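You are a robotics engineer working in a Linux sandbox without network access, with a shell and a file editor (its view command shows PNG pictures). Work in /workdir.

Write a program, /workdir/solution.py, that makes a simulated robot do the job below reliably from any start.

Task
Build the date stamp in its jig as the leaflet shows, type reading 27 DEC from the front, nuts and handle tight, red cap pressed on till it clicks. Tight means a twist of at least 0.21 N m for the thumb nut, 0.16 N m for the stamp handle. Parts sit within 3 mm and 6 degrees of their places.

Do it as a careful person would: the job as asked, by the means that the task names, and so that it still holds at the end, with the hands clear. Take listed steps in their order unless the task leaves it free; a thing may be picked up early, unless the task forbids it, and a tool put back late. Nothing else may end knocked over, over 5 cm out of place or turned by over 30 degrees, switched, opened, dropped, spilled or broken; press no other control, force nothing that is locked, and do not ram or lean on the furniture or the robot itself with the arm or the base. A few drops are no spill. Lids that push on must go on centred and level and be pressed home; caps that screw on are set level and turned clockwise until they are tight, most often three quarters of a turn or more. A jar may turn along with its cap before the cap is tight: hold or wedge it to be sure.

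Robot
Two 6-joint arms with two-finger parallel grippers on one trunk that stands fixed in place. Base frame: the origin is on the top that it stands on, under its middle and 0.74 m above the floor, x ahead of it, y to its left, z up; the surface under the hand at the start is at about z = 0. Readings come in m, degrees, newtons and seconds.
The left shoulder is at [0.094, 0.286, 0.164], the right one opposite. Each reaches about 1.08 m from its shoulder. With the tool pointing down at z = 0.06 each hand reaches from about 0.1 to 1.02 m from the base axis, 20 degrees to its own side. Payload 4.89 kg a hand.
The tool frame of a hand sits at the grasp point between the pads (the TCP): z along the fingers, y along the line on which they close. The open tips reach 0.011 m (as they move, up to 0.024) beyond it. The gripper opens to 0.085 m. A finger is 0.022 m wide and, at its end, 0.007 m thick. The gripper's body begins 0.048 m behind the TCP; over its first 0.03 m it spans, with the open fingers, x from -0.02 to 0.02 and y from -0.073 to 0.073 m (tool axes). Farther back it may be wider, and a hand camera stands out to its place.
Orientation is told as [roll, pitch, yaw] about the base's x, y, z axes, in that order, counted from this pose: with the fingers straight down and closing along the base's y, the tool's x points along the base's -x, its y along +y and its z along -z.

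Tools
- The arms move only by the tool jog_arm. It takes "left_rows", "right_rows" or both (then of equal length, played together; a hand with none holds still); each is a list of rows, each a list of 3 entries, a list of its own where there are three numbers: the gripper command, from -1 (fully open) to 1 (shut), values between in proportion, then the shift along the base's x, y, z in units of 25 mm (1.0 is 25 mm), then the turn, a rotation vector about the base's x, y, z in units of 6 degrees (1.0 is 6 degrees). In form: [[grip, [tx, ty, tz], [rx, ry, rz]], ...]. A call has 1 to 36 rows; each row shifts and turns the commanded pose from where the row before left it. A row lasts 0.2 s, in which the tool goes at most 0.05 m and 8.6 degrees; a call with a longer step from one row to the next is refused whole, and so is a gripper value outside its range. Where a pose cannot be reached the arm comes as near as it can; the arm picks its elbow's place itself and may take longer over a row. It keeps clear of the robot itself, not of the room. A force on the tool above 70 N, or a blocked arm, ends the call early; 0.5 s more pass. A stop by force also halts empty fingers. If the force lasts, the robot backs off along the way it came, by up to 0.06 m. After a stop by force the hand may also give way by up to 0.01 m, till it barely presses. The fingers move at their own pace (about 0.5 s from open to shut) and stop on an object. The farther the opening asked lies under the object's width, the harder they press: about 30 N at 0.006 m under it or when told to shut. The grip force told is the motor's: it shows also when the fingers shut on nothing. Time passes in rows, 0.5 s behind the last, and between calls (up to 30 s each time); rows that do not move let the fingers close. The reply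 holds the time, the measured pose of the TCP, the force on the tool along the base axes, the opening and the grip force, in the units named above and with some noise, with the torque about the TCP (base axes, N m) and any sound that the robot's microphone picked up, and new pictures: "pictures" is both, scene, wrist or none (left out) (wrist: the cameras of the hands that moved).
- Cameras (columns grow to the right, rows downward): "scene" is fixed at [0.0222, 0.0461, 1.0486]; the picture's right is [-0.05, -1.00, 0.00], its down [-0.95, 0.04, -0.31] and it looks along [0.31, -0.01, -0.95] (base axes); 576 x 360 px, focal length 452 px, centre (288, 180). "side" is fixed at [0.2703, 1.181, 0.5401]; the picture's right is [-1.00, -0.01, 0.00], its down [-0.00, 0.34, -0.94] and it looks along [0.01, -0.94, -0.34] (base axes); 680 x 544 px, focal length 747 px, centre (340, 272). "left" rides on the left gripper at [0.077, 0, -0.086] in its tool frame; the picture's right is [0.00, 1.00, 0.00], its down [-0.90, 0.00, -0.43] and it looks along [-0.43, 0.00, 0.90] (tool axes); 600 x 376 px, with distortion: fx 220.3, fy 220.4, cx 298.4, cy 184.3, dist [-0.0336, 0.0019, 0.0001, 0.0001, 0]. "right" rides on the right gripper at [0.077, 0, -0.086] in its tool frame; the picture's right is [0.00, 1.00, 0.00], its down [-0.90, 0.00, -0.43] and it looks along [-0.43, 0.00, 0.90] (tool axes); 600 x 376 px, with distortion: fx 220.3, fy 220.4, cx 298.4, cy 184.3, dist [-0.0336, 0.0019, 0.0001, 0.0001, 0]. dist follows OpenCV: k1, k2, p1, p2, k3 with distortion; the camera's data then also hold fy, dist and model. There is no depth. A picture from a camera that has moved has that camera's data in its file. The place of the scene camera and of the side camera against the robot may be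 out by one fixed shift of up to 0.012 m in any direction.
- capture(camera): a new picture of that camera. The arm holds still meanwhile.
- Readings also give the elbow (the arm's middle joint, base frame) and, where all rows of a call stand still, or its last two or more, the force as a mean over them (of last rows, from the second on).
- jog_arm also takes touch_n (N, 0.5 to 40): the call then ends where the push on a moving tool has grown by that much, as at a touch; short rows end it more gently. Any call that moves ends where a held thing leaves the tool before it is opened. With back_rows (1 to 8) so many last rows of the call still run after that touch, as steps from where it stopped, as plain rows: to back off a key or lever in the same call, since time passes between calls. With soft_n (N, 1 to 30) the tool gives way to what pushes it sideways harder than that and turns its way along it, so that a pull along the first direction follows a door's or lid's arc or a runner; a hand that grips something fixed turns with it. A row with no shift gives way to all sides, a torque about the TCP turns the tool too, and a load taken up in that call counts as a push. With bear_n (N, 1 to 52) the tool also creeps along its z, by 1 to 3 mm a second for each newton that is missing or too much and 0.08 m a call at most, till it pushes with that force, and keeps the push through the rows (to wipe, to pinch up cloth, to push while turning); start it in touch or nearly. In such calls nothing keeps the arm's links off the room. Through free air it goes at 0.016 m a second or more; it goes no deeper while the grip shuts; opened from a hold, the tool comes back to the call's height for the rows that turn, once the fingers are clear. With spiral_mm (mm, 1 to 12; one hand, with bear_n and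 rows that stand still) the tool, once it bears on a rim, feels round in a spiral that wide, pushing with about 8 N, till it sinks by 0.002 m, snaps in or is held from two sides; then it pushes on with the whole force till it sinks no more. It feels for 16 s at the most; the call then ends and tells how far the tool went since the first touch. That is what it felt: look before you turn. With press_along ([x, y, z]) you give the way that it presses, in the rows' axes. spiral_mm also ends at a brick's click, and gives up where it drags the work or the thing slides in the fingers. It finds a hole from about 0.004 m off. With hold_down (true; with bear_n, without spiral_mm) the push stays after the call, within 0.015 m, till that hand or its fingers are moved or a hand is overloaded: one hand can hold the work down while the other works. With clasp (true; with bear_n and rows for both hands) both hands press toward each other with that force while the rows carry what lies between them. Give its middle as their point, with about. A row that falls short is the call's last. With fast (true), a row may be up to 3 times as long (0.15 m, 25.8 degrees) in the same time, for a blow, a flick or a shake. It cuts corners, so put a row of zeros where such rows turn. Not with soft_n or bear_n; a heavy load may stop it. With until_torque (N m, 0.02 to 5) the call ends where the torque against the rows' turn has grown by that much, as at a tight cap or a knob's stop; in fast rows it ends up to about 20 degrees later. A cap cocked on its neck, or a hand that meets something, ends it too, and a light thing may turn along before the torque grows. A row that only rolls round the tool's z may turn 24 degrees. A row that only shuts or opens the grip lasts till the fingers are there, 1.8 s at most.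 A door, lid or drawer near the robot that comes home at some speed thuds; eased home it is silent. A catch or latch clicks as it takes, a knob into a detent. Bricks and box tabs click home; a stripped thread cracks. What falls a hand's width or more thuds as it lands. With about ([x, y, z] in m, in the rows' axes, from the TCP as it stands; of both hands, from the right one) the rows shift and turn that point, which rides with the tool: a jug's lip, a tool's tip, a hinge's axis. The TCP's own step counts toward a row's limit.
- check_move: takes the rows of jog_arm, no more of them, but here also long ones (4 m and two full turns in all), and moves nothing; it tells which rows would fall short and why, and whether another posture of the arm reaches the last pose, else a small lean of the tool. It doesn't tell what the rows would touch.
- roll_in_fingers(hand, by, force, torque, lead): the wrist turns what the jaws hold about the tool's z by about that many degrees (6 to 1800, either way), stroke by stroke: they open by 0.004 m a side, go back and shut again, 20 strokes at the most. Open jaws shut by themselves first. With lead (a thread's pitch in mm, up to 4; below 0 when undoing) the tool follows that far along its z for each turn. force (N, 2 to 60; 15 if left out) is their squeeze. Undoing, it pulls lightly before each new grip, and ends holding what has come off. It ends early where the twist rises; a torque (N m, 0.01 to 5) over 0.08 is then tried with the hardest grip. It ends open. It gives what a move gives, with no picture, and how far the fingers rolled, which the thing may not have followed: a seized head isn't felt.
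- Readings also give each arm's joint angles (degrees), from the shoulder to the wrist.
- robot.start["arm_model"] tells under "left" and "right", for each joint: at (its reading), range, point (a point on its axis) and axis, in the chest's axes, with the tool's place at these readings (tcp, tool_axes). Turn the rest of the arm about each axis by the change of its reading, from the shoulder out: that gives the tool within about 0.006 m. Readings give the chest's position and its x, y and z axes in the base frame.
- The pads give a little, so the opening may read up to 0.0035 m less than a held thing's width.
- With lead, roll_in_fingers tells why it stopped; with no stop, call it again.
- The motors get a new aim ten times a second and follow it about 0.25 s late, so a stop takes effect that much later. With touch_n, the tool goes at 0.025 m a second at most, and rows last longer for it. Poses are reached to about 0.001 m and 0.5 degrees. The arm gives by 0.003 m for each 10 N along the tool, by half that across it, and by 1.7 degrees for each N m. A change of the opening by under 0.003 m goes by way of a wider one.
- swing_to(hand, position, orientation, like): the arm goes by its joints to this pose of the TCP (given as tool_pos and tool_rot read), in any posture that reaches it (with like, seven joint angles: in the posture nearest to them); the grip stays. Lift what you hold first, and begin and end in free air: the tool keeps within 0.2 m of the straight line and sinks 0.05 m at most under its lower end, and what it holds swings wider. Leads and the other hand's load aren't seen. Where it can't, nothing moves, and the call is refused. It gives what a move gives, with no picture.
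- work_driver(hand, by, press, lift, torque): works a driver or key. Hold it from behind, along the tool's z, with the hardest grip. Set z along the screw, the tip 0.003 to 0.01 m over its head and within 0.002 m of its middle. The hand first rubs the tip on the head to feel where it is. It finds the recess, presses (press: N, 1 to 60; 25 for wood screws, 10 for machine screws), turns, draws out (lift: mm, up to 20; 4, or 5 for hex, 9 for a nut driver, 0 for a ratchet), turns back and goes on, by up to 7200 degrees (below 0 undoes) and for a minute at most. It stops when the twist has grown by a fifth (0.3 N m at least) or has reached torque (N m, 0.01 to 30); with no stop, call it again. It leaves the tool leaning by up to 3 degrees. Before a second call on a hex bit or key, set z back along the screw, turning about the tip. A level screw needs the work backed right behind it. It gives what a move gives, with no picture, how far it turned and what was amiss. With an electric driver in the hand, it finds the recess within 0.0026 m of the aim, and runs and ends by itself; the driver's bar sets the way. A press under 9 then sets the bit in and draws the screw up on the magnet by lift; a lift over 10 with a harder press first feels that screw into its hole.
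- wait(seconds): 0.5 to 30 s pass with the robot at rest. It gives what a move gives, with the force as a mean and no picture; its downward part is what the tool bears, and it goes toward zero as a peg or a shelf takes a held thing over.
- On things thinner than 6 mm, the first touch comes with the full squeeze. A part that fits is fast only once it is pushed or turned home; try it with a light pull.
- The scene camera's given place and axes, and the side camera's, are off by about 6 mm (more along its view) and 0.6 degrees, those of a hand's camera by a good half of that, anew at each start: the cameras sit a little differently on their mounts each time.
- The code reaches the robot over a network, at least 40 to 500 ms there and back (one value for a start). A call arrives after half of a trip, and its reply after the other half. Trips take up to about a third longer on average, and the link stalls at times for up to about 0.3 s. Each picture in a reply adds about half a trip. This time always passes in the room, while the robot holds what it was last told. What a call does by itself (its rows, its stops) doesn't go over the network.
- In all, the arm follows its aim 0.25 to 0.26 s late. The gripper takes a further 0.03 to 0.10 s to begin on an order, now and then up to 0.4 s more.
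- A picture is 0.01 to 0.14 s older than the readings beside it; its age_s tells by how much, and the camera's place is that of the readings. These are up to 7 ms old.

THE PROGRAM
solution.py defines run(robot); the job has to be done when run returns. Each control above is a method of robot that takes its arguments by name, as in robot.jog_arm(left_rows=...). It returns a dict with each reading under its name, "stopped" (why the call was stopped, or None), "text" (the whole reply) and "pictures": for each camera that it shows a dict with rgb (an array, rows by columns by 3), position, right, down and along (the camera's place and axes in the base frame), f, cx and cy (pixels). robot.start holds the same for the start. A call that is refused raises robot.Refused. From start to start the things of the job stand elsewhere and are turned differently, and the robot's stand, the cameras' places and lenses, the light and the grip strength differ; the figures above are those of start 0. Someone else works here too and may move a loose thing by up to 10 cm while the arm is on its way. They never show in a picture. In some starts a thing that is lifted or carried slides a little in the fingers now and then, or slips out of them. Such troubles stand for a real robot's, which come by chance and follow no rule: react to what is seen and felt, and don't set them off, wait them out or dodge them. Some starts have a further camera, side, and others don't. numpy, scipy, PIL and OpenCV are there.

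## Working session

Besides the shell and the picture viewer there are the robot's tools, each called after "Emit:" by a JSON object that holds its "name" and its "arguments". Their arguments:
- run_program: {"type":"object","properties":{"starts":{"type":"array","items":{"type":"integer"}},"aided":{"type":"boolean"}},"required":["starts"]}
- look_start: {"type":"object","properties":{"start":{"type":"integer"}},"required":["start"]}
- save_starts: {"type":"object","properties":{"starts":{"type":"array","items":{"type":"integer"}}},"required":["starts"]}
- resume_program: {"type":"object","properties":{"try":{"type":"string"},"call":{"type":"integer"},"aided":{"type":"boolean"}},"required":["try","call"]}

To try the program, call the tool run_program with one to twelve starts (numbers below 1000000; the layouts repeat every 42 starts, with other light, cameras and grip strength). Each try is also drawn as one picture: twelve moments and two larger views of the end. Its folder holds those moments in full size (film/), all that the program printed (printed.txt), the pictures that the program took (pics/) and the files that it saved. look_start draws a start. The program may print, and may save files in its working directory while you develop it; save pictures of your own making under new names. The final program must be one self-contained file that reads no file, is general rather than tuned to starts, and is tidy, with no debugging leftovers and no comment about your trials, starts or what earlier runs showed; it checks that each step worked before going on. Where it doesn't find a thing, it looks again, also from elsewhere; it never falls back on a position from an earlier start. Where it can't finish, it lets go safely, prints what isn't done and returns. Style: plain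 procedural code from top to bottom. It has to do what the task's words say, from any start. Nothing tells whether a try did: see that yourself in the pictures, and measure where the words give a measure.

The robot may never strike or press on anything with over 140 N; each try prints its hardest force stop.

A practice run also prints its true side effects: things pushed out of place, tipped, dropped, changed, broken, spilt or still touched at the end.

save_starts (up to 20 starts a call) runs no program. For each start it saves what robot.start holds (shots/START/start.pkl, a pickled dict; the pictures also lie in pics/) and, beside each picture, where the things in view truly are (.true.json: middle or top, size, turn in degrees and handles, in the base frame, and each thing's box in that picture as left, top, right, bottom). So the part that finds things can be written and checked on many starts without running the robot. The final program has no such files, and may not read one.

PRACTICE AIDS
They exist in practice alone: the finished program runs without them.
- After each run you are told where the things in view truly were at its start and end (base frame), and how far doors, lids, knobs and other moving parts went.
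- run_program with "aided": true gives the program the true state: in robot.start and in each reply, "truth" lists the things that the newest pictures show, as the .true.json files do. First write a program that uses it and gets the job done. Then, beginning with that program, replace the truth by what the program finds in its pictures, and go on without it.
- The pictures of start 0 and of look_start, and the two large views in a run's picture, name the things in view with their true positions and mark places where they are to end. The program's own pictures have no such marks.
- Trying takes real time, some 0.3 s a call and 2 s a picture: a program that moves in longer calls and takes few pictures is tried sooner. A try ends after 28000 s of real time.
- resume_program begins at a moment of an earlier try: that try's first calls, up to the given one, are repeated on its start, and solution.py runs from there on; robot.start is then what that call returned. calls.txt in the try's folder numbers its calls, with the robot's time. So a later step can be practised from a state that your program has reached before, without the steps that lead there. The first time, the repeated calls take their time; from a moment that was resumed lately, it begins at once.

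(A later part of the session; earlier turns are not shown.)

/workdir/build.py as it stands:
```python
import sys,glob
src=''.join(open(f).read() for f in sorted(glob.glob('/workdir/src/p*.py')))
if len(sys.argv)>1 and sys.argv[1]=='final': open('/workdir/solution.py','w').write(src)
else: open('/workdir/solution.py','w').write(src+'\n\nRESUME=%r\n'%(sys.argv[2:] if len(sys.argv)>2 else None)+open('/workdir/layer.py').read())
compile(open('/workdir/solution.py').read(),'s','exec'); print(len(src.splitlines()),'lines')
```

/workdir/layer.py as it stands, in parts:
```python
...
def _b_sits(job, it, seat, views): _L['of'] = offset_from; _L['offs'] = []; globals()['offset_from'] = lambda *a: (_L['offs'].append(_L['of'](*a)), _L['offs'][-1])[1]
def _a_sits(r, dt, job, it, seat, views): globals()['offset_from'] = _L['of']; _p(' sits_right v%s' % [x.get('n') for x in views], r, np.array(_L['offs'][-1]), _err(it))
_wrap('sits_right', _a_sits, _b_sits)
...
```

```bash
cd /workdir; cat src/p40_views.py src/p50_fit.py src/p55_signs.py
```

```text
# ---------------------------------------------------------------------------
# Pictures from the hands' cameras.
# ---------------------------------------------------------------------------

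def view_of(job, hand, picture):
    """A picture with its camera's data, and the mask of what the fingers leave free."""
    view = {"hand": hand, "rgb": picture["rgb"], "mount": job["mount"],
            "told": pose_from_axes(1000 * np.array(picture["position"]), picture["down"], picture["along"]),
            "focal": np.array([picture["f"], picture["fy"]]), "centre": np.array([picture["cx"], picture["cy"]]),
            "warp": picture["dist"][:2], "tool": tool(job, hand), "width": jaw_width(job, hand)}
    return dict(view, free=free_of(view, finger_boxes(view["width"])))


def free_of(view, boxes):
    """The mask of what some boxes of the hand leave free."""
    covered = np.zeros(view["rgb"].shape[:2], np.uint8)
    for low, high in boxes:
        points = carry(view["tool"], skin(low, high, 12))
        ahead = carry(inverse(camera(view)), points)
        spots = project(view, points[np.linalg.norm(ahead[:, :2], axis=1) < 2.4 * ahead[:, 2]])
        cv2.fillConvexPoly(covered, cv2.convexHull(np.round(spots).astype(np.int32)), 1)
    covered[[0, -1]] = covered[:, [0, -1]] = 1
    return cv2.dilate(covered, np.ones((7, 7), np.uint8)) == 0


def take_view(job, hand):
    view = view_of(job, hand, job["robot"].capture(camera=hand)["pictures"][hand])
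    return balance(job, view) if job["grey"] else view


def camera(view):
    return view["told"] @ view["mount"][view["hand"]]


def project(view, points):
    """Where points fall in a picture; those far off to the side or behind fall outside it."""
    C = camera(view)
    local = (np.asarray(points) - C[:3, 3]) @ C[:3, :3]
    rays = local[..., :2] / np.maximum(local[..., 2:], 1e-3)
    square = np.minimum((rays ** 2).sum(-1, keepdims=True), 4.0)
    return np.clip(rays * (1 + view["warp"][0] * square + view["warp"][1] * square ** 2), -9, 9) * view["focal"] \
        + view["centre"]


def sample(image, spots):
    """The picture's values at any array of spots; zero outside."""
    flat = np.asarray(spots, np.float32).reshape(-1, 2)
    padded = np.zeros((-(-len(flat) // 512) * 512 or 512, 2), np.float32)
    padded[:len(flat)] = flat
    values = cv2.remap(image, padded.reshape(-1, 512, 2), None, cv2.INTER_LINEAR)
    return values.reshape(len(padded), -1)[:len(flat)].reshape(np.shape(spots)[:-1] + image.shape[2:])


def in_view(view, spots):
    return sample(view["free"].view(np.uint8), spots) > 0


# Colours as log(red / green) and log(green / blue) against the table's, and how far each may stray.
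COLOURS = {"table": (0.0, 0.0, 0.03, 0.03), "steel": (0.031, -0.03, 0.023, 0.03), "paper": (0.068, 0.03, 0.036, 0.036),
           "cream": (0.12, 0.16, 0.075, 0.085), "wood": (0.31, 0.36, 0.08, 0.12), "brass": (0.31, 1.0, 0.15, 0.42),
           "brown": (0.41, 0.33, 0.085, 0.15), "red": (1.1, 0.1, 0.45, 0.25), "blue": (-0.27, -0.28, 0.13, 0.11),
           "green": (-0.6, 0.27, 0.28, 0.16)}
COLOUR_OF = {"block": "cream", "plate": "steel", "nut": "brass", "handle": "brown", "cap": "red", "jig": "blue",
             "frame": "steel", "case": "wood", "board": "wood", "leaflet": "paper"}


def tints(rgb):
    logs = np.log(rgb + 2.0)
    return logs[..., :2] - logs[..., 1:]


def commonest_colour(pixels, near):
    """The colour of those pixels whose tint gathers round the given one."""
    for spread in (0.06, 0.03):
        alike = pixels[np.abs(tints(pixels) - tints(near)).max(1) < spread]
        if len(alike) > len(pixels) / 10:
            near = np.median(alike, 0)
    return near


def table_pixels(view):
    """What a view shows of the table right in front of the robot."""
    ground = np.stack(np.meshgrid(np.arange(100, 450, 10), np.arange(-480, 481, 10), [0]), -1).reshape(-1, 3)
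    spots = project(view, ground)
    return sample(cv2.GaussianBlur(view["rgb"].astype(np.float32), (0, 0), 1), spots[in_view(view, spots)])


def find_grey(job, views):
    """The table's colour as each camera shows it."""
    for hand in SIDES:
        pixels = np.vstack([table_pixels(view) for view in views if view["hand"] == hand])
        job["grey"][hand] = commonest_colour(pixels, np.median(pixels, 0))


def balance(job, view):
    """Adds the picture's colours as they compare with the table's."""
    soft = cv2.GaussianBlur(view["rgb"].astype(np.float32), (0, 0), 0.7)
    grey = commonest_colour(table_pixels(view), job["grey"][view["hand"]])
    view["tint"] = tints(soft) - tints(grey)
    red, green, blue = np.moveaxis(soft * (100 / job["grey"][view["hand"]]), 2, 0)
    view["tone"] = np.dstack([(red + green + blue) / 3, 1.5 * (red - green), 1.5 * (green - blue)])
    return view


def likeness(tint, colour):
    """From 0 to 1, how well tints agree with a colour."""
    a, b, stray_a, stray_b = COLOURS[colour]
    return 1 / (1 + (((tint[..., 0] - a) / stray_a) ** 2 + ((tint[..., 1] - b) / stray_b) ** 2) ** 2)


def table_grid(job, z, step):
    """Points over the table at the height z: rows along x, columns along y."""
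    table = job["table"]
    x = np.arange(40, min(table["back"], 900), step)
    y = np.arange(max(table["right"], -900), min(table["left"], 900), step)
    return np.stack(np.meshgrid(x, y, [z], indexing="ij"), -1)[:, :, 0].astype(np.float32)


def votes(views, points, colours, blur=1.0):
    """For each colour, the share of the views that show it at the points."""
    sums, count = np.zeros(points.shape[:-1] + (len(colours),), np.float32), np.full(points.shape[:-1], 0.3)
    for view in views:
        spots = project(view, points)
        seen = in_view(view, spots)
        count += seen
        for k, colour in enumerate(colours):
            sums[..., k] += seen * sample(cv2.GaussianBlur(likeness(view["tint"], colour), (0, 0), blur), spots)
    return np.moveaxis(sums / count[..., None], -1, 0)


# ---------------------------------------------------------------------------
# Fitting a shape's edges to pictures.
# ---------------------------------------------------------------------------

def in_the_way(view, things, place, radius):
    """Those things that may hide something of that radius at a place."""
    eye = camera(view)[:3, 3]
    return [item for item in things if item["shape"]["pieces"]
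            and distance_to_link(middle_of(item)[None], eye, place) < item["shape"]["radius"] + radius]


def seen_edges(view, form, T, screens):
    """A shape's edge points that a view shows: their places, their spots in the picture, the way across
    each edge there (outward, on the outline), their lengths in pixels, and which are on the outline."""
    eye = camera(view)[:3, 3]
    local_eye = carry(inverse(T), eye)
    rays = unit(local_eye - form["points"])
    facing1, facing2 = (rays * form["face1"]).sum(1), (rays * form["face2"]).sum(1)
    outline = np.minimum(facing1, facing2) < 0.08
    index = np.flatnonzero((np.maximum(facing1, facing2) > 0.08) & (outline | ~form["smooth"]))
    index = index[~hidden(form["pieces"], form["points"][index], local_eye)]
    for item in screens:
        into = inverse(item["pose"])
        points = carry(into @ T, form["points"][index])
        index = index[~hidden(item["shape"]["pieces"], points, carry(into, eye), 1.2)]
    offsets = np.stack([0 * form["along"], form["along"] / 2, (form["face1"] + form["face2"]) / 2])[:, index]
    places = carry(T, form["points"][index] + offsets)
    spots, further, outer = project(view, places)
    across = unit(further - spots)[:, ::-1] * (1, -1)
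    across *= np.where((across * (outer - spots)).sum(1, keepdims=True) < 0, -1, 1)
    keep = in_view(view, spots)
    length = 2 * np.linalg.norm(further - spots, axis=1) * form["share"][index]
    return places[0][keep], spots[keep], across[keep], length[keep], outline[index][keep]


def tone_and_colour(view, colour):
    """The picture's tones, and its likeness to a colour, spread a little as colours fade toward an edge.
    The brown handle has a brass foot."""
    if view.get("colour") != colour:
        alike = [likeness(view["tint"], one) for one in ((colour, "brass") if colour == "brown" else (colour,))]
        view["colour"], view["layers"] = colour, np.dstack([view["tone"], cv2.dilate(np.max(alike, 0), None)])
    return view["layers"]


def support(view, colour, spots, across, outline, span):
    """From 0 to about 1, how well the picture bears out an edge at each spot."""
    outer, inner = (sample(tone_and_colour(view, colour), spots + side * span * across) for side in (1, -1))
    contrast = np.sqrt(((outer[..., :3] - inner[..., :3]) ** 2).sum(-1))
    contrast /= contrast + 12
    return np.where(outline, 0.7 * contrast + 0.45 * inner[..., 3] - 0.2 * outer[..., 3], 1.3 * contrast - 0.25)


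def judge(views, item, things):
    """The evidence for a thing at its pose, the mean support that its edges find, and their length."""
    total = length = 0.0
    for view in views:
        screens = in_the_way(view, things, middle_of(item), item["shape"]["radius"])
        _, spots, across, lengths, outline = seen_edges(view, item["shape"], item["pose"], screens)
        if outline.any():
            lengths = lengths * (outline | (cKDTree(spots[outline]).query(spots)[0] > 2.5))
        total += lengths @ support(view, COLOUR_OF[item["kind"]], spots, across, outline, 1.3)
        length += lengths.sum()
    return {"evidence": total - 0.4 * length, "support": total / (length + 5), "length": length}


def edge_misses(view, item, things, reach):
    """Looks across each seen edge for the real one. Gives the edge's places, how far off the real one is
    (pixels), how that changes as the place moves, and how sure it is."""
    screens = in_the_way(view, things, middle_of(item), item["shape"]["radius"])
    places, spots, across, lengths, outline = seen_edges(view, item["shape"], item["pose"], screens)
    steps = np.arange(-reach - 1, reach + 1.01, 0.25)
    profile = sample(tone_and_colour(view, COLOUR_OF[item["kind"]]), spots[:, None] + across[:, None] * steps[:, None])
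    change = profile[:, 6:] - profile[:, :-6]
    strength, steps = np.linalg.norm(change[..., :3], axis=2), steps[3:-3]
    peak = (strength[:, 1:-1] >= strength[:, :-2]) & (strength[:, 1:-1] > strength[:, 2:])
    coloured_within = (profile[:, :-6, 3] + 0.6) * np.where(change[..., 3] > 0.25, 0.5, 1)
    merit = peak * np.sqrt(strength[:, 1:-1]) * np.exp(-(steps[1:-1] / reach) ** 2)
    merit *= np.where(outline[:, None], coloured_within[:, 1:-1], 1)
    best, row = merit.argmax(1) + 1, np.arange(len(spots))
    before, at, after = (strength[row, best + k] for k in (-1, 0, 1))
    misses = steps[best] + 0.25 * np.clip((before - after) / (2 * (before - 2 * at + after) - 1e-6), -1, 1)
    slopes = ((project(view, places + 0.1 * np.eye(3)[:, None]) - spots) * across).sum(2).T / 0.1
    weights = np.clip((at - 3) / 15, 0, 1) * (merit.max(1) > 0) * np.sqrt(lengths)
    return places, misses, slopes, weights


def levers(places, slopes, centre):
    """How the misses change with a shift (mm) and a turn (degrees) about a centre."""
    return np.hstack([slopes, np.radians(np.cross(places - centre, slopes))])


def robust_step(J, misses, weights, reach, stiffness, pull):
    """The least-squares step that heeds stray edges little; springs of some stiffness pull toward a guess."""
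    step = np.zeros(J.shape[1])
    for _ in range(6):
        w = weights / (1 + ((misses - J @ step) / (0.3 * reach)) ** 2)
        step = np.linalg.solve(J.T @ (J * w[:, None]) + stiffness, J.T @ (w * misses) + stiffness @ pull)
    return step


def nudged(T, step, centre):
    return pose(centre + step[:3], step[3:]) @ shifted(T, -centre)


LOOSE = np.diag([0.01, 0.01, 0.01, 0.004, 0.004, 0.004])
LEVEL = np.diag([0.01, 0.01, 0.01, 1e6, 1e6, 0.004])
STANDING = np.diag([0.01, 0.01, 1e6, 1e6, 1e6, 0.004])
FIRM = np.diag([8.0, 8.0, 1e6, 1e6, 1e6, 8.0])


def refine(views, item, things, stiffness=LOOSE, reaches=(4, 3, 2, 1.5, 1.5)):
    """The thing, moved to where its edges meet those in the pictures."""
    guess, item = item, dict(item)
    for reach in reaches:
        found = [edge_misses(view, item, things, reach) for view in views]
        places, misses, slopes, weights = (np.concatenate(column) for column in zip(*found))
        centre = middle_of(item)
        pull = np.concatenate([middle_of(guess) - centre, turn_between(item["pose"], guess["pose"])])
        step = robust_step(levers(places, slopes, centre), misses, weights, reach, stiffness, pull)
        item["pose"] = nudged(item["pose"], step, centre)
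    return dict(item, **judge(views, item, things))


def scan(views, kind, things, place, turns, spans, count=2):
    """The most promising poses for a part with its core near a place, turned in one of the given ways."""
    form = SHAPES[kind]
    shifts = np.stack(np.meshgrid(*[np.linspace(-s, s, 2 * int(np.ceil(s / 2.6)) + 1) for s in spans]), -1).reshape(-1, 3)
    looks = [(view, project(view, place + shifts) - project(view, place),
              in_the_way(view, things, place, 1.3 * form["radius"]),
              np.clip(1.6 * view["focal"][0] / np.linalg.norm(camera(view)[:3, 3] - place), 1.3, 2.5)) for view in views]
    found = []
    for turn in turns:
        T = shifted(turn, place - carry(turn, CORES[kind]))
        sunk = np.maximum(0, -2 - shifts[:, 2] - carry(T, form["corners"])[:, 2].min())
        evidence = -10 * len(views) * sunk
        for view, slides, screens, span in looks:
            _, spots, across, lengths, outline = (a[::2] for a in seen_edges(view, form, T, screens))
            evidence += (support(view, COLOUR_OF[kind], spots + slides[:, None], across, outline, span) - 0.4) @ lengths
        found.append((evidence.max(), shifted(T, shifts[evidence.argmax()])))
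    return [thing(kind, T) for _, T in sorted(found, key=lambda pair: -pair[0])[:count]]


def calibrate(job, views):
    """Finds how the cameras sit on the hands, together with the places of what stands still on the table."""
    standing = [item for item in job["things"] if item["kind"] in ("jig", "frame", "case", "board")]
    hands = list(SIDES)
    mount_spring = np.diag([0.06, 0.06, 0.06, 6.0, 6.0, 6.0])
    stiffness = block_diag(*[mount_spring] * len(hands), *[STANDING] * len(standing))
    for reach in (18, 14, 12, 10, 8, 7, 5, 4, 3, 2, 1.5, 1.5):
        rows, all_misses, all_weights = [], [], []
        for view in views:
            C, first = camera(view), 6 * hands.index(view["hand"])
            for k, item in enumerate(standing, len(hands)):
                places, misses, slopes, weights = edge_misses(view, item, others(job, item), reach)
                J = np.zeros((len(misses), len(stiffness)))
                J[:, 6 * k:6 * k + 6] = levers(places, slopes, middle_of(item))
                J[:, first:first + 6] = -levers(places, slopes, C[:3, 3]) @ block_diag(C[:3, :3], C[:3, :3])
                rows.append(J)
                all_misses.append(misses)
                all_weights.append(weights)
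        pull = np.zeros((len(stiffness) // 6, 6))
        pull[:len(hands)] = [[*-job["mount"][hand][:3, 3], *turn_between(job["mount"][hand], np.eye(4))] for hand in hands]
        steps = robust_step(np.vstack(rows), np.concatenate(all_misses), np.concatenate(all_weights), reach,
                            stiffness, pull.ravel()).reshape(-1, 6)
        for hand, step in zip(hands, steps):
            job["mount"][hand] = job["mount"][hand] @ pose(step[:3], step[3:])
        for item, step in zip(standing, steps[len(hands):]):
            item["pose"] = nudged(item["pose"], step, middle_of(item))


# ---------------------------------------------------------------------------
# Reading the sign on a type block.
# ---------------------------------------------------------------------------

# The signs as strokes of a pen, in mm from the middle of the block's top.
SIGNS = {
    "1": [[(-4.3, 4.3), (0.1, 6.8), (0.1, -6.5)], [(-4.5, -6.6), (4.6, -6.6)]],
    "2": [[(-4, 4), (-2.6, 6.1), (0, 6.8), (2.6, 6), (3.6, 3.6), (2.4, 1), (-2, -3), (-4, -6.5), (4.4, -6.5)]],
    "5": [[(3.8, 6.5), (-3.2, 6.5), (-3.8, 0.6), (0.6, 1.6), (3.2, 0.4), (4.2, -2.4), (3.2, -5.4), (0, -6.7),
           (-2.8, -6), (-4.2, -4.4)]],
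    "7": [[(-4.3, 6.4), (4.2, 6.4), (1.2, 1.4), (-0.6, -2.6), (-1.4, -6.6)]],
    "C": [[(5.4, 3.8), (3.4, 6), (0, 6.7), (-3.2, 5.8), (-5.4, 3), (-5.8, 0), (-5.4, -3), (-3.2, -5.8), (0, -6.7),
           (3.4, -6), (5.6, -3.6)]],
    "D": [[(-5.2, -6.5), (-5.2, 6.5), (0.6, 6.5), (3.8, 5), (5.6, 2), (5.6, -2), (3.8, -5), (0.6, -6.5), (-5.2, -6.5)]],
    "E": [[(5.4, 6.5), (-4.8, 6.5), (-4.8, -6.5), (5.6, -6.5)], [(-4.8, 0.1), (4.6, 0.1)]],
    "N": [[(-5.2, -6.6), (-5.2, 6.6), (5.2, -6.6), (5.2, 6.6)]],
}
# The faces that bear the sign: the sign's middle, its right and its up, and its size.
SIGN_FACES = [((0, 0, 40), (1, 0, 0), (0, 1, 0), 1.0), ((0, -12, 29.9), (1, 0, 0), (0, 0, 1), 0.97),
              ((0, 12, 29.5), (-1, 0, 0), (0, 0, 1), 0.57)]


@lru_cache
def drawn_sign(sign, size, blur):
    """The sign, dark on light, on 16 x 17 mm at two pixels a mm."""
    canvas = np.full((240, 240), 255, np.uint8)
    strokes = [np.round(119.5 + 10 * size * np.array(stroke) * (1, -1)).astype(np.int32) for stroke in SIGNS[sign]]
    cv2.polylines(canvas, strokes, False, 0, int(24 * size))
    soft = cv2.GaussianBlur(canvas.astype(np.float32), (0, 0), 10 * blur)
    return cv2.resize(soft, (48, 48), interpolation=cv2.INTER_AREA)[7:41, 8:40]


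def sign_matches(views, T, things):
    """How well each sign matches what the pictures show on a block at the pose T."""
    across, up = np.meshgrid(np.arange(-8.75, 8.8, 0.5), np.arange(9.25, -9.3, -0.5))
    matches, total = np.zeros(len(SIGNS)), 0.0
    for view in views:
        eye = camera(view)[:3, 3]
        for middle, right, top, size in SIGN_FACES:
            points = carry(T, middle + across[..., None] * right + up[..., None] * top)
            corners, centre = points[::9, ::7].reshape(-1, 3), carry(T, middle)
            facing = unit(eye - centre) @ T[:3, :3] @ np.cross(right, top)
            if facing < 0.25 or not in_view(view, project(view, corners)).all():
                continue
            if any(hidden(item["shape"]["pieces"], carry(inverse(item["pose"]), corners),
                          carry(inverse(item["pose"]), eye), 1.2).mean() > 0.15
                   for item in in_the_way(view, things, centre, 12)):
                continue
            grain = np.linalg.norm(eye - centre) / view["focal"][0] / np.sqrt(facing)
            face = sample(view["tone"], project(view, points))[..., 0].copy()
            weight = (size / grain) ** 2
            total += weight
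            matches += [weight * cv2.matchTemplate(face, drawn_sign(sign, size, round(4 * grain) / 5 + 0.1),
                                                   cv2.TM_CCOEFF_NORMED).max() for sign in SIGNS]
    return matches / (total + 0.1)


def read_sign(views, item, things):
    """The block with its sign, and with its front toward its -y if the sign is clear.
    The clearness of the sign counts as evidence; a block that lies may show less of it."""
    poses = [item["pose"] @ pose(turn=UP * spin) for spin in (0, 90, 180, 270)]
    matches = np.array([sign_matches(views, T, things) for T in poses])
    way, which = np.unravel_index(matches.argmax(), matches.shape)
    if matches.max() < 0.7:
        way = 0
    item = dict(item, pose=poses[way])
    if way % 2:
        item = refine(views, item, things, LEVEL, (3, 2, 1.5))
    bonus = 0.3 * (matches.max() - 0.8 if item["pose"][2, 2] > 0.7 else np.clip(matches.max() - 0.6, -0.3, 0))
    return dict(item, sign=list(SIGNS)[which], match=matches.max(), matches=dict(zip(SIGNS, matches.max(0))),
                support=item["support"] + bonus, evidence=item["evidence"] + bonus * item["length"])
```

```bash
cd /workdir; cat src/p57_lie.py src/p60_find.py src/p70_look.py
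```

```text
# ---------------------------------------------------------------------------
# How a part lies.
# ---------------------------------------------------------------------------

def tipped(tilts, spins=(0,)):
    """Turns that spin a thing about its own axis and tip it over by each tilt, toward so many headings."""
    return [pose(turn=UP * yaw) @ pose(turn=(tilt, 0, 0)) @ pose(turn=UP * spin)
            for tilt, count in tilts for yaw in np.arange(count) * 360 / count for spin in spins]


# The ways in which each part may lie, the likelier ones first.
WAYS_TO_LIE = {
    "block": [tipped([(0, 1)], range(0, 180, 12)),
              tipped([(90, 24)], (0, 90)) + tipped([(180, 1)], range(0, 180, 15)),
              tipped([(25, 6), (50, 10), (70, 12), (115, 12), (150, 6)], (0, 45, 90, 135))],
    "nut": [tipped([(0, 1), (20, 6), (48, 10), (180, 1)]), tipped([(70, 12), (92, 12), (125, 10), (160, 6)])],
    "cap": [tipped([(0, 1), (22, 8), (180, 1)]), tipped([(50, 10), (90, 16), (130, 10), (158, 6)])],
    "handle": [tipped([(0, 1), (12, 8)]), tipped([(30, 12), (55, 20), (82, 30), (98, 30), (125, 20), (180, 1)])],
}
# The support at which a fit needs no rival, and the least that a fit may have from close by and from afar.
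GOOD_SUPPORT = {"block": 0.64, "plate": 0.62, "nut": 0.7, "handle": 0.6, "cap": 0.74}
FAIR_SUPPORT = {"block": 0.52, "plate": 0.6, "nut": 0.58, "handle": 0.5, "cap": 0.58}
LEAST_SUPPORT = 0.46


def above_flat_ground(item, things):
    """How high a part is over its ground; None where the ground is uneven and might prop it up."""
    corners = carry(item["pose"], item["shape"]["corners"])
    rim = corners + 2 * unit((corners - middle_of(item)) * (1, 1, 0))
    rim[:, 2] = corners[:, 2].min() + 6
    heights = gaps([other for other in things if other["kind"] != "foot"], rim) - 6
    return heights.mean() if np.ptp(heights) < 1.5 and abs(heights.mean()) < 4.5 else None


def aligned(T, axis, onto, centre):
    """The pose, turned about a centre by the least that brings an axis onto another."""
    return nudged(T, np.concatenate([np.zeros(3), unit(np.cross(axis, onto)) * angle(axis, onto)]), centre)


def doubted(item, things):
    """The fit, counting for less if it floats or is sunk, or is a cap that leans so far that it would topple."""
    points = carry(item["pose"], item["shape"]["points"])
    in_pocket = item["kind"] == "block" and item["pose"][2, 2] > 0.7
    sunk = -gaps([other for other in things if other["kind"] not in ("shirt", "foot") and not in_pocket], points).min()
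    toppling = item["kind"] == "cap" and 0.2 < abs(item["pose"][2, 2]) < 0.8
    afloat = gaps([other for other in things if other["kind"] != "leaflet"], points).min()
    doubt = 0.08 * sum([afloat > 3, afloat > 12, afloat > 24, sunk > 3.5, sunk > 7, toppling])
    return dict(item, support=item["support"] - doubt, evidence=item["evidence"] - doubt * item["length"])


def levelled(views, item, things):
    """The part set square to the table, if it must be so or if the pictures allow it as well as its tilt."""
    axes = item["pose"][:3, :3].T if item["kind"] == "block" else item["pose"][:3, 2:3].T
    axis = max(np.vstack([axes, -axes]), key=lambda a: a[2])
    if angle(axis, UP) > (60 if item["kind"] in ("block", "cap") else 30):
        return item
    if item["kind"] == "plate" and abs(item["pose"][2, 0]) > np.sin(np.radians(3)):
        return item
    level = refine(views, dict(item, pose=aligned(item["pose"], axis, UP, middle_of(item))), things, LEVEL, (4, 3, 2, 1.5))
    height = above_flat_ground(level, things)
    if height is not None:
        return refine(views, dict(level, pose=shifted(level["pose"], -height * UP)), things, STANDING, (2, 1.5))
    if item["kind"] == "cap" and gaps(things, carry(level["pose"], [(0, 0, 0), (0, 0, 15)])).min() > 2:
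        return item
    return level if level["evidence"] > 0.9 * item["evidence"] else item


def fitted(views, guess, things):
    """The part as the pictures show it, starting from a guess."""
    item = doubted(levelled(views, refine(views, guess, things), things), things)
    return read_sign(views, item, things) if item["kind"] == "block" else item


def turned_over(item):
    core = np.array(CORES[item["kind"]])
    return dict(item, pose=item["pose"] @ pose(core, (180, 0, 0)) @ pose(-core))


def locate(views, kind, things, places, ways, spans):
    """The best fit for a part near some places. Less likely ones are tried while the fit is not good enough."""
    fits = []
    for turns in ways:
        for place in places:
            fits += [fitted(views, guess, things) for guess in scan(views, kind, things, place, turns, spans)]
            fits += [fitted(views, turned_over(fit), things) for fit in fits[-2:] if kind == "nut" and abs(fit["pose"][2, 2]) < 0.6]
            best = max(fits, key=lambda item: item["evidence"])
            if best["support"] > GOOD_SUPPORT[kind]:
                return best
            if best["support"] < LEAST_SUPPORT - 0.05:
                break
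    return best


# ---------------------------------------------------------------------------
# Finding everything on the table.
# ---------------------------------------------------------------------------

def best_oblong(image, step, wide, deep, yaws):
    """Where a map best shows an oblong with nothing round it: the match, the cell and the yaw."""
    half = int((np.hypot(wide, deep) / 2 + 16) / step)
    cells = np.stack(np.meshgrid(*[np.arange(-half, half + 1) * step] * 2, indexing="ij"), -1)
    best = (-np.inf, None, None)
    for yaw in yaws:
        outside = np.maximum(np.abs(cells @ heading(yaw)[:2]) - wide / 2, np.abs(cells @ heading(yaw + 90)[:2]) - deep / 2)
        inner, border = np.clip(0.5 - outside / step, 0, 1) * (outside > -22), (outside > step / 2) & (outside < 14)
        match = cv2.filter2D(image, -1, (inner / inner.sum() - 0.8 * border / border.sum()).astype(np.float32))
        if match.max() > best[0]:
            best = (match.max(), np.unravel_index(match.argmax(), match.shape), yaw)
    return best


def edge_map(views, grid):
    """The edges that the views agree on at the points of a grid, as the squares of their slopes along x and y."""
    total, count = np.zeros(grid.shape, np.float32), np.ones(grid.shape[:2] + (1,), np.float32)
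    for view in views:
        spots = project(view, grid)
        seen = cv2.erode(in_view(view, spots).view(np.uint8), np.ones((3, 3), np.uint8))[..., None]
        dx, dy = np.gradient(sample(view["tone"], spots)[..., 0])
        total += seen * np.dstack([dx * dx, 2 * dx * dy, dy * dy]) / (dx * dx + dy * dy + 16)[..., None]
        count += seen
    return total / count


def find_table(job, views):
    """The table's side edges; the right one runs along a wall."""
    grid = np.stack(np.meshgrid(np.arange(90, 400, 4.0), np.arange(-900, 900, 3.0), [0], indexing="ij"), -1)[:, :, 0]
    share = np.percentile(votes(views, grid, ["table"])[0], 85, axis=0) > 0.5
    runs = ndimage.label(ndimage.binary_closing(share, np.ones(20)))[0]
    span = grid[0, runs == np.bincount(runs[runs > 0]).argmax(), 1]
    foot = grid[:, np.abs(grid[0, :, 1] - span.min() + 8) < 22]
    job["table"].update(right=float(foot[0, edge_map(views, foot)[..., 2].mean(0).argmax(), 1]), left=float(span.max()))


def find_fixture(job, views, kind, wide, deep, height):
    grid = table_grid(job, height, 3)
    image = votes(views, grid, [COLOUR_OF[kind]] + ["cream"] * (kind == "case")).sum(0).astype(np.float32)
    image *= gaps(job["things"], grid.reshape(-1, 3) * (1, 1, 0) + 5 * UP).reshape(image.shape) > 4
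    if kind == "leaflet":
        image = cv2.morphologyEx(image, cv2.MORPH_CLOSE, np.ones((5, 5)))
        image *= 1 - np.roll(image, int(deep / 3), 0)
    match, cell, yaw = best_oblong(image, 3, wide, deep, np.arange(-135, -44, 2.0))
    T = pose(grid[cell] * (1, 1, 0), UP * yaw)
    if kind == "leaflet":
        T = T @ pose((0, (193 - deep) / 2, 0))
    return [refine(views, thing(kind, T), [], STANDING, (3, 2, 1.5))] if match > 0.16 else []


def find_shirt(job, views):
    """The cloth, as the cloud of the points that all views show green; also without its soft outer layer."""
    grid = np.stack([table_grid(job, z, 8) for z in range(4, 165, 10)])
    blobs = ndimage.label(votes(views, grid, ["green"], 1.5)[0] > 0.72)[0]
    if not blobs.any():
        return []
    cloth = blobs == np.bincount(blobs[blobs > 0]).argmax()
    cloud, core = grid[cloth], grid[ndimage.binary_erosion(cloth, np.ones((1, 3, 3)))]
    middle = cloud.mean(0)
    return [thing("shirt", np.eye(4), {"pieces": [], "cloud": cKDTree(cloud), "core": cKDTree(core), "middle": middle,
                                       "radius": np.linalg.norm(cloud - middle, axis=1).max()})]


def find_surroundings(job, views):
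    """The table, the jig with its frame, and what else is not a part. The stamp is kept as far as it is built."""
    job["things"] = [item for item in job["things"] if item["fitted"]]
    if not all_of(job, "jig"):
        find_table(job, views)
        for jig in find_fixture(job, views, "jig", 240, 84, 28):
            job["things"] += [dict(thing(kind, jig["pose"]), fitted=True) for kind in ("jig", "frame")]
    for kind, wide, deep, height in (("board", 230, 120, 8), ("case", 160, 110, 26), ("leaflet", 420, 18, 0)):
        job["things"] += find_fixture(job, views, kind, wide, deep, height)
    for leaflet in all_of(job, "leaflet"):
        job["table"]["back"] = carry(leaflet["pose"], leaflet["shape"]["corners"])[:, 0].max() + 10
    job["things"] += find_shirt(job, views)


def best_views(views, place, count=6):
    """The views that show a place from nearest and most from above."""
    showing = [view for view in views if in_view(view, project(view, place + ring(12, 0, 4))).all()]
    rays = [camera(view)[:3, 3] - place for view in showing]
    return [showing[k] for k in np.argsort([np.linalg.norm(ray) / max(unit(ray)[2], 0.1) ** 2 for ray in rays])[:count]]


def open_ground(job, grid):
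    """Which points are clear of the wall, the robot's feet and the leaflet, whose pictures show the parts too."""
    x, y, table = grid[..., 0], grid[..., 1], job["table"]
    clear = (np.hypot(x, y) > 60) & (x > 45) & (y > table["right"] + 12) & (y < table["left"] - 25)
    for item in all_of(job, "leaflet") + all_of(job, "foot"):
        clear &= distance_to(item["shape"], item["pose"], grid.reshape(-1, 3)).reshape(clear.shape) > 8
    return clear


HEIGHTS = {"handle": range(12, 125, 8), "cap": range(6, 145, 6), "nut": range(8, 90, 6), "block": range(10, 72, 6)}


def colour_peaks(job, views, kind, near, within):
    """Places where the views agree on a part's colour, the clearest first."""
    grid = np.stack([table_grid(job, z, 4) for z in HEIGHTS[kind]])
    grid = grid[:, np.abs(grid[0, :, 0, 0] - near[0]) < within][:, :, np.abs(grid[0, 0, :, 1] - near[1]) < within]
    if not grid.size:
        return []
    vote = ndimage.gaussian_filter(votes(views, grid, [COLOUR_OF[kind]])[0], (0.6, 1.5, 1.5), mode="nearest")
    peaks = (vote == ndimage.maximum_filter(vote, (len(grid), 7, 7))) & (vote > 0.2)
    places = grid[peaks][np.argsort(-vote[peaks])].astype(float)
    return places[open_ground(job, places)]


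def best_strip(job, views, height):
    """The place and yaw of the clearest strip of steel, of the plate's size, at a height."""
    grid = table_grid(job, height, 3)
    edges, steel = edge_map(views, grid), votes(views, grid, ["steel"])[0].astype(np.float32) * open_ground(job, grid)
    for frame in all_of(job, "frame") if height < 50 else ():
        steel *= (np.abs(carry(inverse(frame["pose"]), grid)[..., :2]) > (100, 30)).any(-1)
    cells = np.stack(np.meshgrid(*[np.arange(-105, 106, 3)] * 2, indexing="ij"), -1)
    best = (-np.inf, None, None)
    for yaw in np.arange(0, 180, 2.5):
        x, y, _ = heading(yaw)
        u, v = cells @ (x, y), cells @ (-y, x)
        lengthwise, crosswise = edges @ np.float32([y * y, -x * y, x * x]), edges @ np.float32([x * x, x * y, y * y])
        one_side, other_side, ends, inside = (cv2.filter2D(image, -1, np.float32(mask / mask.sum())) for image, mask in (
            (lengthwise, np.exp(-((v - 14) / 2.5) ** 2) * (abs(u) < 92)),
            (lengthwise, np.exp(-((v + 14) / 2.5) ** 2) * (abs(u) < 92)),
            (crosswise, np.exp(-((abs(u) - 95) / 3) ** 2) * (abs(v) < 13)), (steel, (abs(u) < 92) & (abs(v) < 12))))
        match = (np.minimum(one_side, other_side) + 0.4 * ends) * np.sqrt(np.maximum(inside, 0))
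        if match.max() > best[0]:
            best = (match.max(), grid[np.unravel_index(match.argmax(), match.shape)].astype(float), yaw)
    return best[1:]


def plate_turns(yaw):
    return [pose(turn=UP * (yaw + more)) @ pose(turn=(0, pitch, 0)) for more in (-2, 0, 2) for pitch in range(-20, 21, 4)]


def roughness(views, plate):
    """How much the brightness changes from point to point over the plate's top, which is plain."""
    face = carry(plate["pose"], [(x, y, 8) for x in range(-72, 73, 3) for y in (-7, 0, 7) if abs(x) > 12])
    tones = [sample(view["tone"], spots[in_view(view, spots)])[:, 0] for view in views for spots in [project(view, face)]]
    return np.abs(np.diff(np.concatenate(tones + [[0.0, 0.0]]))).mean()


def find_plate(job, views, things):
    """The best fit for the plate, at whatever height it lies."""
    fits = []
    for height in (8, 18, 30, 44, 62):
        place, yaw = best_strip(job, views, height)
        showing = best_views(views, place) or views
        fit = locate(showing, "plate", things, [place + 2.5 * UP], [plate_turns(yaw)], (5, 5, 7))
        fits.append(dict(fit, support=fit["support"] - max(0, roughness(showing, fit) - 4) / 60))
        if fits[-1]["support"] > GOOD_SUPPORT["plate"]:
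            break
    return max(fits, key=lambda item: item["support"])


def rivals(kind, things):
    """The parts that one of a kind cannot share its place with: all but the one whose stud goes into it."""
    return [item for item in things if item["kind"] in PARTS and not (item["fitted"] and item["kind"] == STUD_OF.get(kind))]


def overlaps(item, things):
    """Whether a part would lie within another."""
    core = carry(item["pose"], [piece["corners"].mean(0) for piece in item["shape"]["pieces"]])
    return any(distance_to(other["shape"], other["pose"], core).min() < 1.5 for other in rivals(item["kind"], things))


def find_parts(job, views, kind, count, things, near=(0, 0), within=np.inf):
    """Up to so many parts of a kind, other than those among the known things."""
    if count == 0:
        return []
    if kind == "plate":
        return [item for item in [find_plate(job, views, things)] if item["support"] > LEAST_SUPPORT]
    found = []
    for place in colour_peaks(job, views, kind, near, within)[:count + 10]:
        known = things + found
        showing = best_views(views, place)
        if len(showing) < 2 or gaps(rivals(kind, known), place[None])[0] < 3:
            continue
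        spans = (7, 7, 10) if kind == "handle" else (5, 5, 10) if kind == "block" else (5, 5, 5)
        ray = unit(sum(unit(camera(view)[:3, 3] - place) for view in showing))
        places = [place + ray * rise * spans[2] for rise in (0, -1.6, 1.6)]
        item = locate(showing, kind, known, places, WAYS_TO_LIE[kind][:3 if within < np.inf else 2], spans)
        if item["support"] > LEAST_SUPPORT and not overlaps(item, known):
            found.append(item)
        if sum(item["support"] > GOOD_SUPPORT[kind] for item in found) == count:
            break
    return sorted(found, key=lambda item: -item["support"])[:count]


# ---------------------------------------------------------------------------
# Looking about.
# ---------------------------------------------------------------------------

CAMERA_ON_HAND = (77.0, 0.0, -86.0)
# Places and pitches of the left tool from which its camera sees the table; the right one's are their mirror images.
LOOKOUTS = [((390, 400, 330), 0), ((340, 400, 262), 25), ((340, 210, 262), 25), ((330, 20, 262), 25),
            ((370, 130, 295), 0), ((435, 260, 315), 25)]


def look_round(job):
    """Views of the whole table from both hands; after the first round, from somewhat elsewhere."""
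    views, stray = [], bool(job["grey"])
    for hand, side in SIDES.items():
        for (x, y, z), pitch in LOOKOUTS:
            aside, up, yaw = stray * job["chance"].uniform((-70, 0, -25), (70, 25, 25))
            if travel(job, hand, tool_at((x, side * y + aside, z + up), yaw, pitch)):
                views.append(take_view(job, hand))
    if not job["grey"]:
        find_grey(job, views)
    return [balance(job, view) for view in views]


def stations(place, T, offset):
    """Tool poses with a place at an offset in the tool's frame, or farther; the first are turned like T."""
    yaw = np.degrees(np.arctan2(-T[0, 1], T[1, 1]))
    upright = [tool_at((0, 0, 0), yaw + more) for more in (0, 40, -40, 90, -90, 135, -135, 180)]
    leaning = [[pose(turn=lean * heading(way)) @ turn for turn in upright for way in range(0, 360, 45)] for lean in (25, 42)]
    for turns in [[T] + upright] + leaning:
        for farther, turn in product((0, 40, 90), turns):
            yield shifted(turn, place - carry(turn, np.add(offset, (0, 0, farther))))


def adds_a_side(job, hand, station, place, views):
    """Whether the camera would see a place from above, past its own arm, and from another side than the views do."""
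    ray, chain = carry(station, CAMERA_ON_HAND) - place, posture(job, hand, station)["chain"]
    return (angle(ray, UP) < 58 and all(angle(ray, camera(view)[:3, 3] - place) > 15 for view in views)
            and all(distance_to_link(np.linspace(place, place + ray, 8), *chain[k:k + 2]) > 72 for k in range(1, 4)))


def look_at(job, hand, place, T, size=20.0, asides=(65, -65), views=()):
    """Adds views from several sides of something of a size at a place, with the tool turned like T if it can be."""
    views = list(views)
    for aside in asides:
        roomy = (station for station in stations(place, T, (20 + 0.25 * size, aside, 85 + 0.7 * size))
                 if adds_a_side(job, hand, station, place, views)
                 and room(job, hand, [station], jaw_width(job, hand), job["things"]) > FREE_AIR)
        if any(travel(job, hand, station) for station in islice(roomy, 4)):
            views.append(take_view(job, hand))
            T = tool(job, hand)
    return views


def look_closely(job, hand, item, T):
    """Views of a part from two sides, by the given hand or, where that cannot get there, by the other."""
    place, size = middle_of(item), item["shape"]["radius"]
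    views = look_at(job, hand, place, T, size)
    if len(views) < 2:
        views = look_at(job, other_hand(hand), place, tool(job, other_hand(hand)), size, views=views)
    return views


def nearer_hand(place):
    return "left" if place[1] > 0 else "right"


def learn_mounts(job, views):
    """Looks at the frame from close by, and calibrates from one guess after another till it fits all those views."""
    frame, close = all_of(job, "frame")[0], []
    for hand in reversed(SIDES):
        for yaw, aside in ((-90, 30), (0, 0), (90, -30)):
            place = carry(frame["pose"], (-45 * np.sign(yaw), 0, FRAME_TOP))
            close += look_at(job, hand, place, tool_at(place, yaw), 50, [aside])
    for stray in (0, 4, 4, 4, 0):
        job["mount"].update({hand: pose(stray * job["chance"].normal(size=3)) for hand in SIDES})
        calibrate(job, views + close)
        if all(judge([view], frame, others(job, frame))["support"] > 0.6 for view in close):
            break
    return close


def survey(job):
    """Finds the jig and everything round it. The first time, it also learns how the cameras sit."""
    known = bool(all_of(job, "jig"))
    for _ in range(3):
        views = look_round(job)
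        find_surroundings(job, views)
        if all_of(job, "jig"):
            break
    else:
        raise Stuck("the jig is not in sight")
    if not known:
        views += learn_mounts(job, views)
        find_table(job, views)
    for kind in PARTS:
        job["things"] += find_parts(job, views, kind, PARTS[kind] - len(all_of(job, kind)), job["things"])


def search_near(job, kind, place):
    """Looks from high up for parts of a kind that have got elsewhere near a place."""
    place, hand = place * (1, 1, 0), nearer_hand(place)
    views = look_at(job, hand, place, tool_at(place), 200, (90, 0, -90))
    job["things"] += find_parts(job, views, kind, PARTS[kind] - len(all_of(job, kind)), job["things"], place, 130)


def sight(job, item, views):
    """Fits a part anew, in whatever way it lies, to views from close by."""
    kind, things = item["kind"], others(job, item)
    yaw = np.degrees(np.arctan2(item["pose"][1, 0], item["pose"][0, 0]))
    ways = [plate_turns(yaw)] if kind == "plate" else WAYS_TO_LIE[kind]
    if len(views) > 1:
        fits = [fitted(views, item, things), locate(views, kind, things, [carry(item["pose"], CORES[kind])], ways, (7, 7, 7))]
        best = max(fits, key=lambda fit: fit["evidence"] * (1.03 if fit is fits[0] else 1))
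        if best["support"] < GOOD_SUPPORT[kind] and kind != "plate":
            near = find_parts(job, views, kind, 1, things, middle_of(item), 30)
            best = max([best] + near, key=lambda fit: fit["evidence"])
        if best["support"] > FAIR_SUPPORT[kind] and not overlaps(best, things):
            return item.update(best)
    raise Lost(f"the {kind} is not where it was")


def confirm(job, item, views):
    """Fits a part to the views once more, and makes sure that the newest shows it unmoved."""
    things = others(job, item)
    fit = fitted(views, item, things)
    newest = refine(views[-1:], fit, things, STANDING, (5, 3, 2, 1.5))
    if newest["support"] < LEAST_SUPPORT - 0.04 or np.linalg.norm(middle_of(newest) - middle_of(fit)) > 2.5:
        raise Lost(f"the {item['kind']} has moved")
    if item["kind"] in ROUND:
        fit["pose"] = pose_from_axes(fit["pose"][:3, 3], item["pose"][:3, 1], fit["pose"][:3, 2])
    item.update(fit)


def check_load(job, hand, view):
    """Finds from a hand's own view how far its load has slid toward the finger tips; the cap may also ride up."""
    item, T = job["held"][hand], tool(job, hand)
    views, axes = [dict(view, free=free_of(view, finger_boxes(view["width"])[:1]))], block_diag(T[:3, :3], T[:3, :3])
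    sliding = axes @ np.diag([1e6, 2, 0.02, 1e6, 1e6, 1e6]) @ axes.T
    fits = [refine(views, dict(item, pose=shifted(item["pose"], slide * T[:3, 2])), others(job, item), sliding, (3, 2, 1.5))
            for slide in range(-6, 13, 3)]
    slide = (middle_of(max(fits, key=lambda fit: fit["evidence"])) - middle_of(item)) @ T[:3, 2]
    slide = slide if item["kind"] == "cap" else max(slide, -item["slid"])
    if abs(slide) > 2:
        item.update(in_hand=shifted(item["in_hand"], slide * UP), slid=item["slid"] + slide)
        follow_load(job, hand)
```

```bash
cd /workdir; sed -i "s/np.array(_L\['offs'\]\[-1\])/np.array(_L['offs'][-1:])/" layer.py; python3 build.py; cp -r src src_044; cat sl.sh
```

```text
1944 lines
#!/bin/bash
# short log: sl.sh run [from-pattern]
grep -v "settle\|  aim\|started\|free_roll\|shift \[0. 0. 0.\]" /workdir/runs/$1/log.txt | sed -n "/${2:-.}/,\$p" | sed 's/stopped in row//; s/ hand): /)/; s/the force on the tool changed by as much as/touch/; s/heard None//; s/would fall short//; s/the torque grew by the amount asked/snug/' | cut -c1-${3:-180}
```

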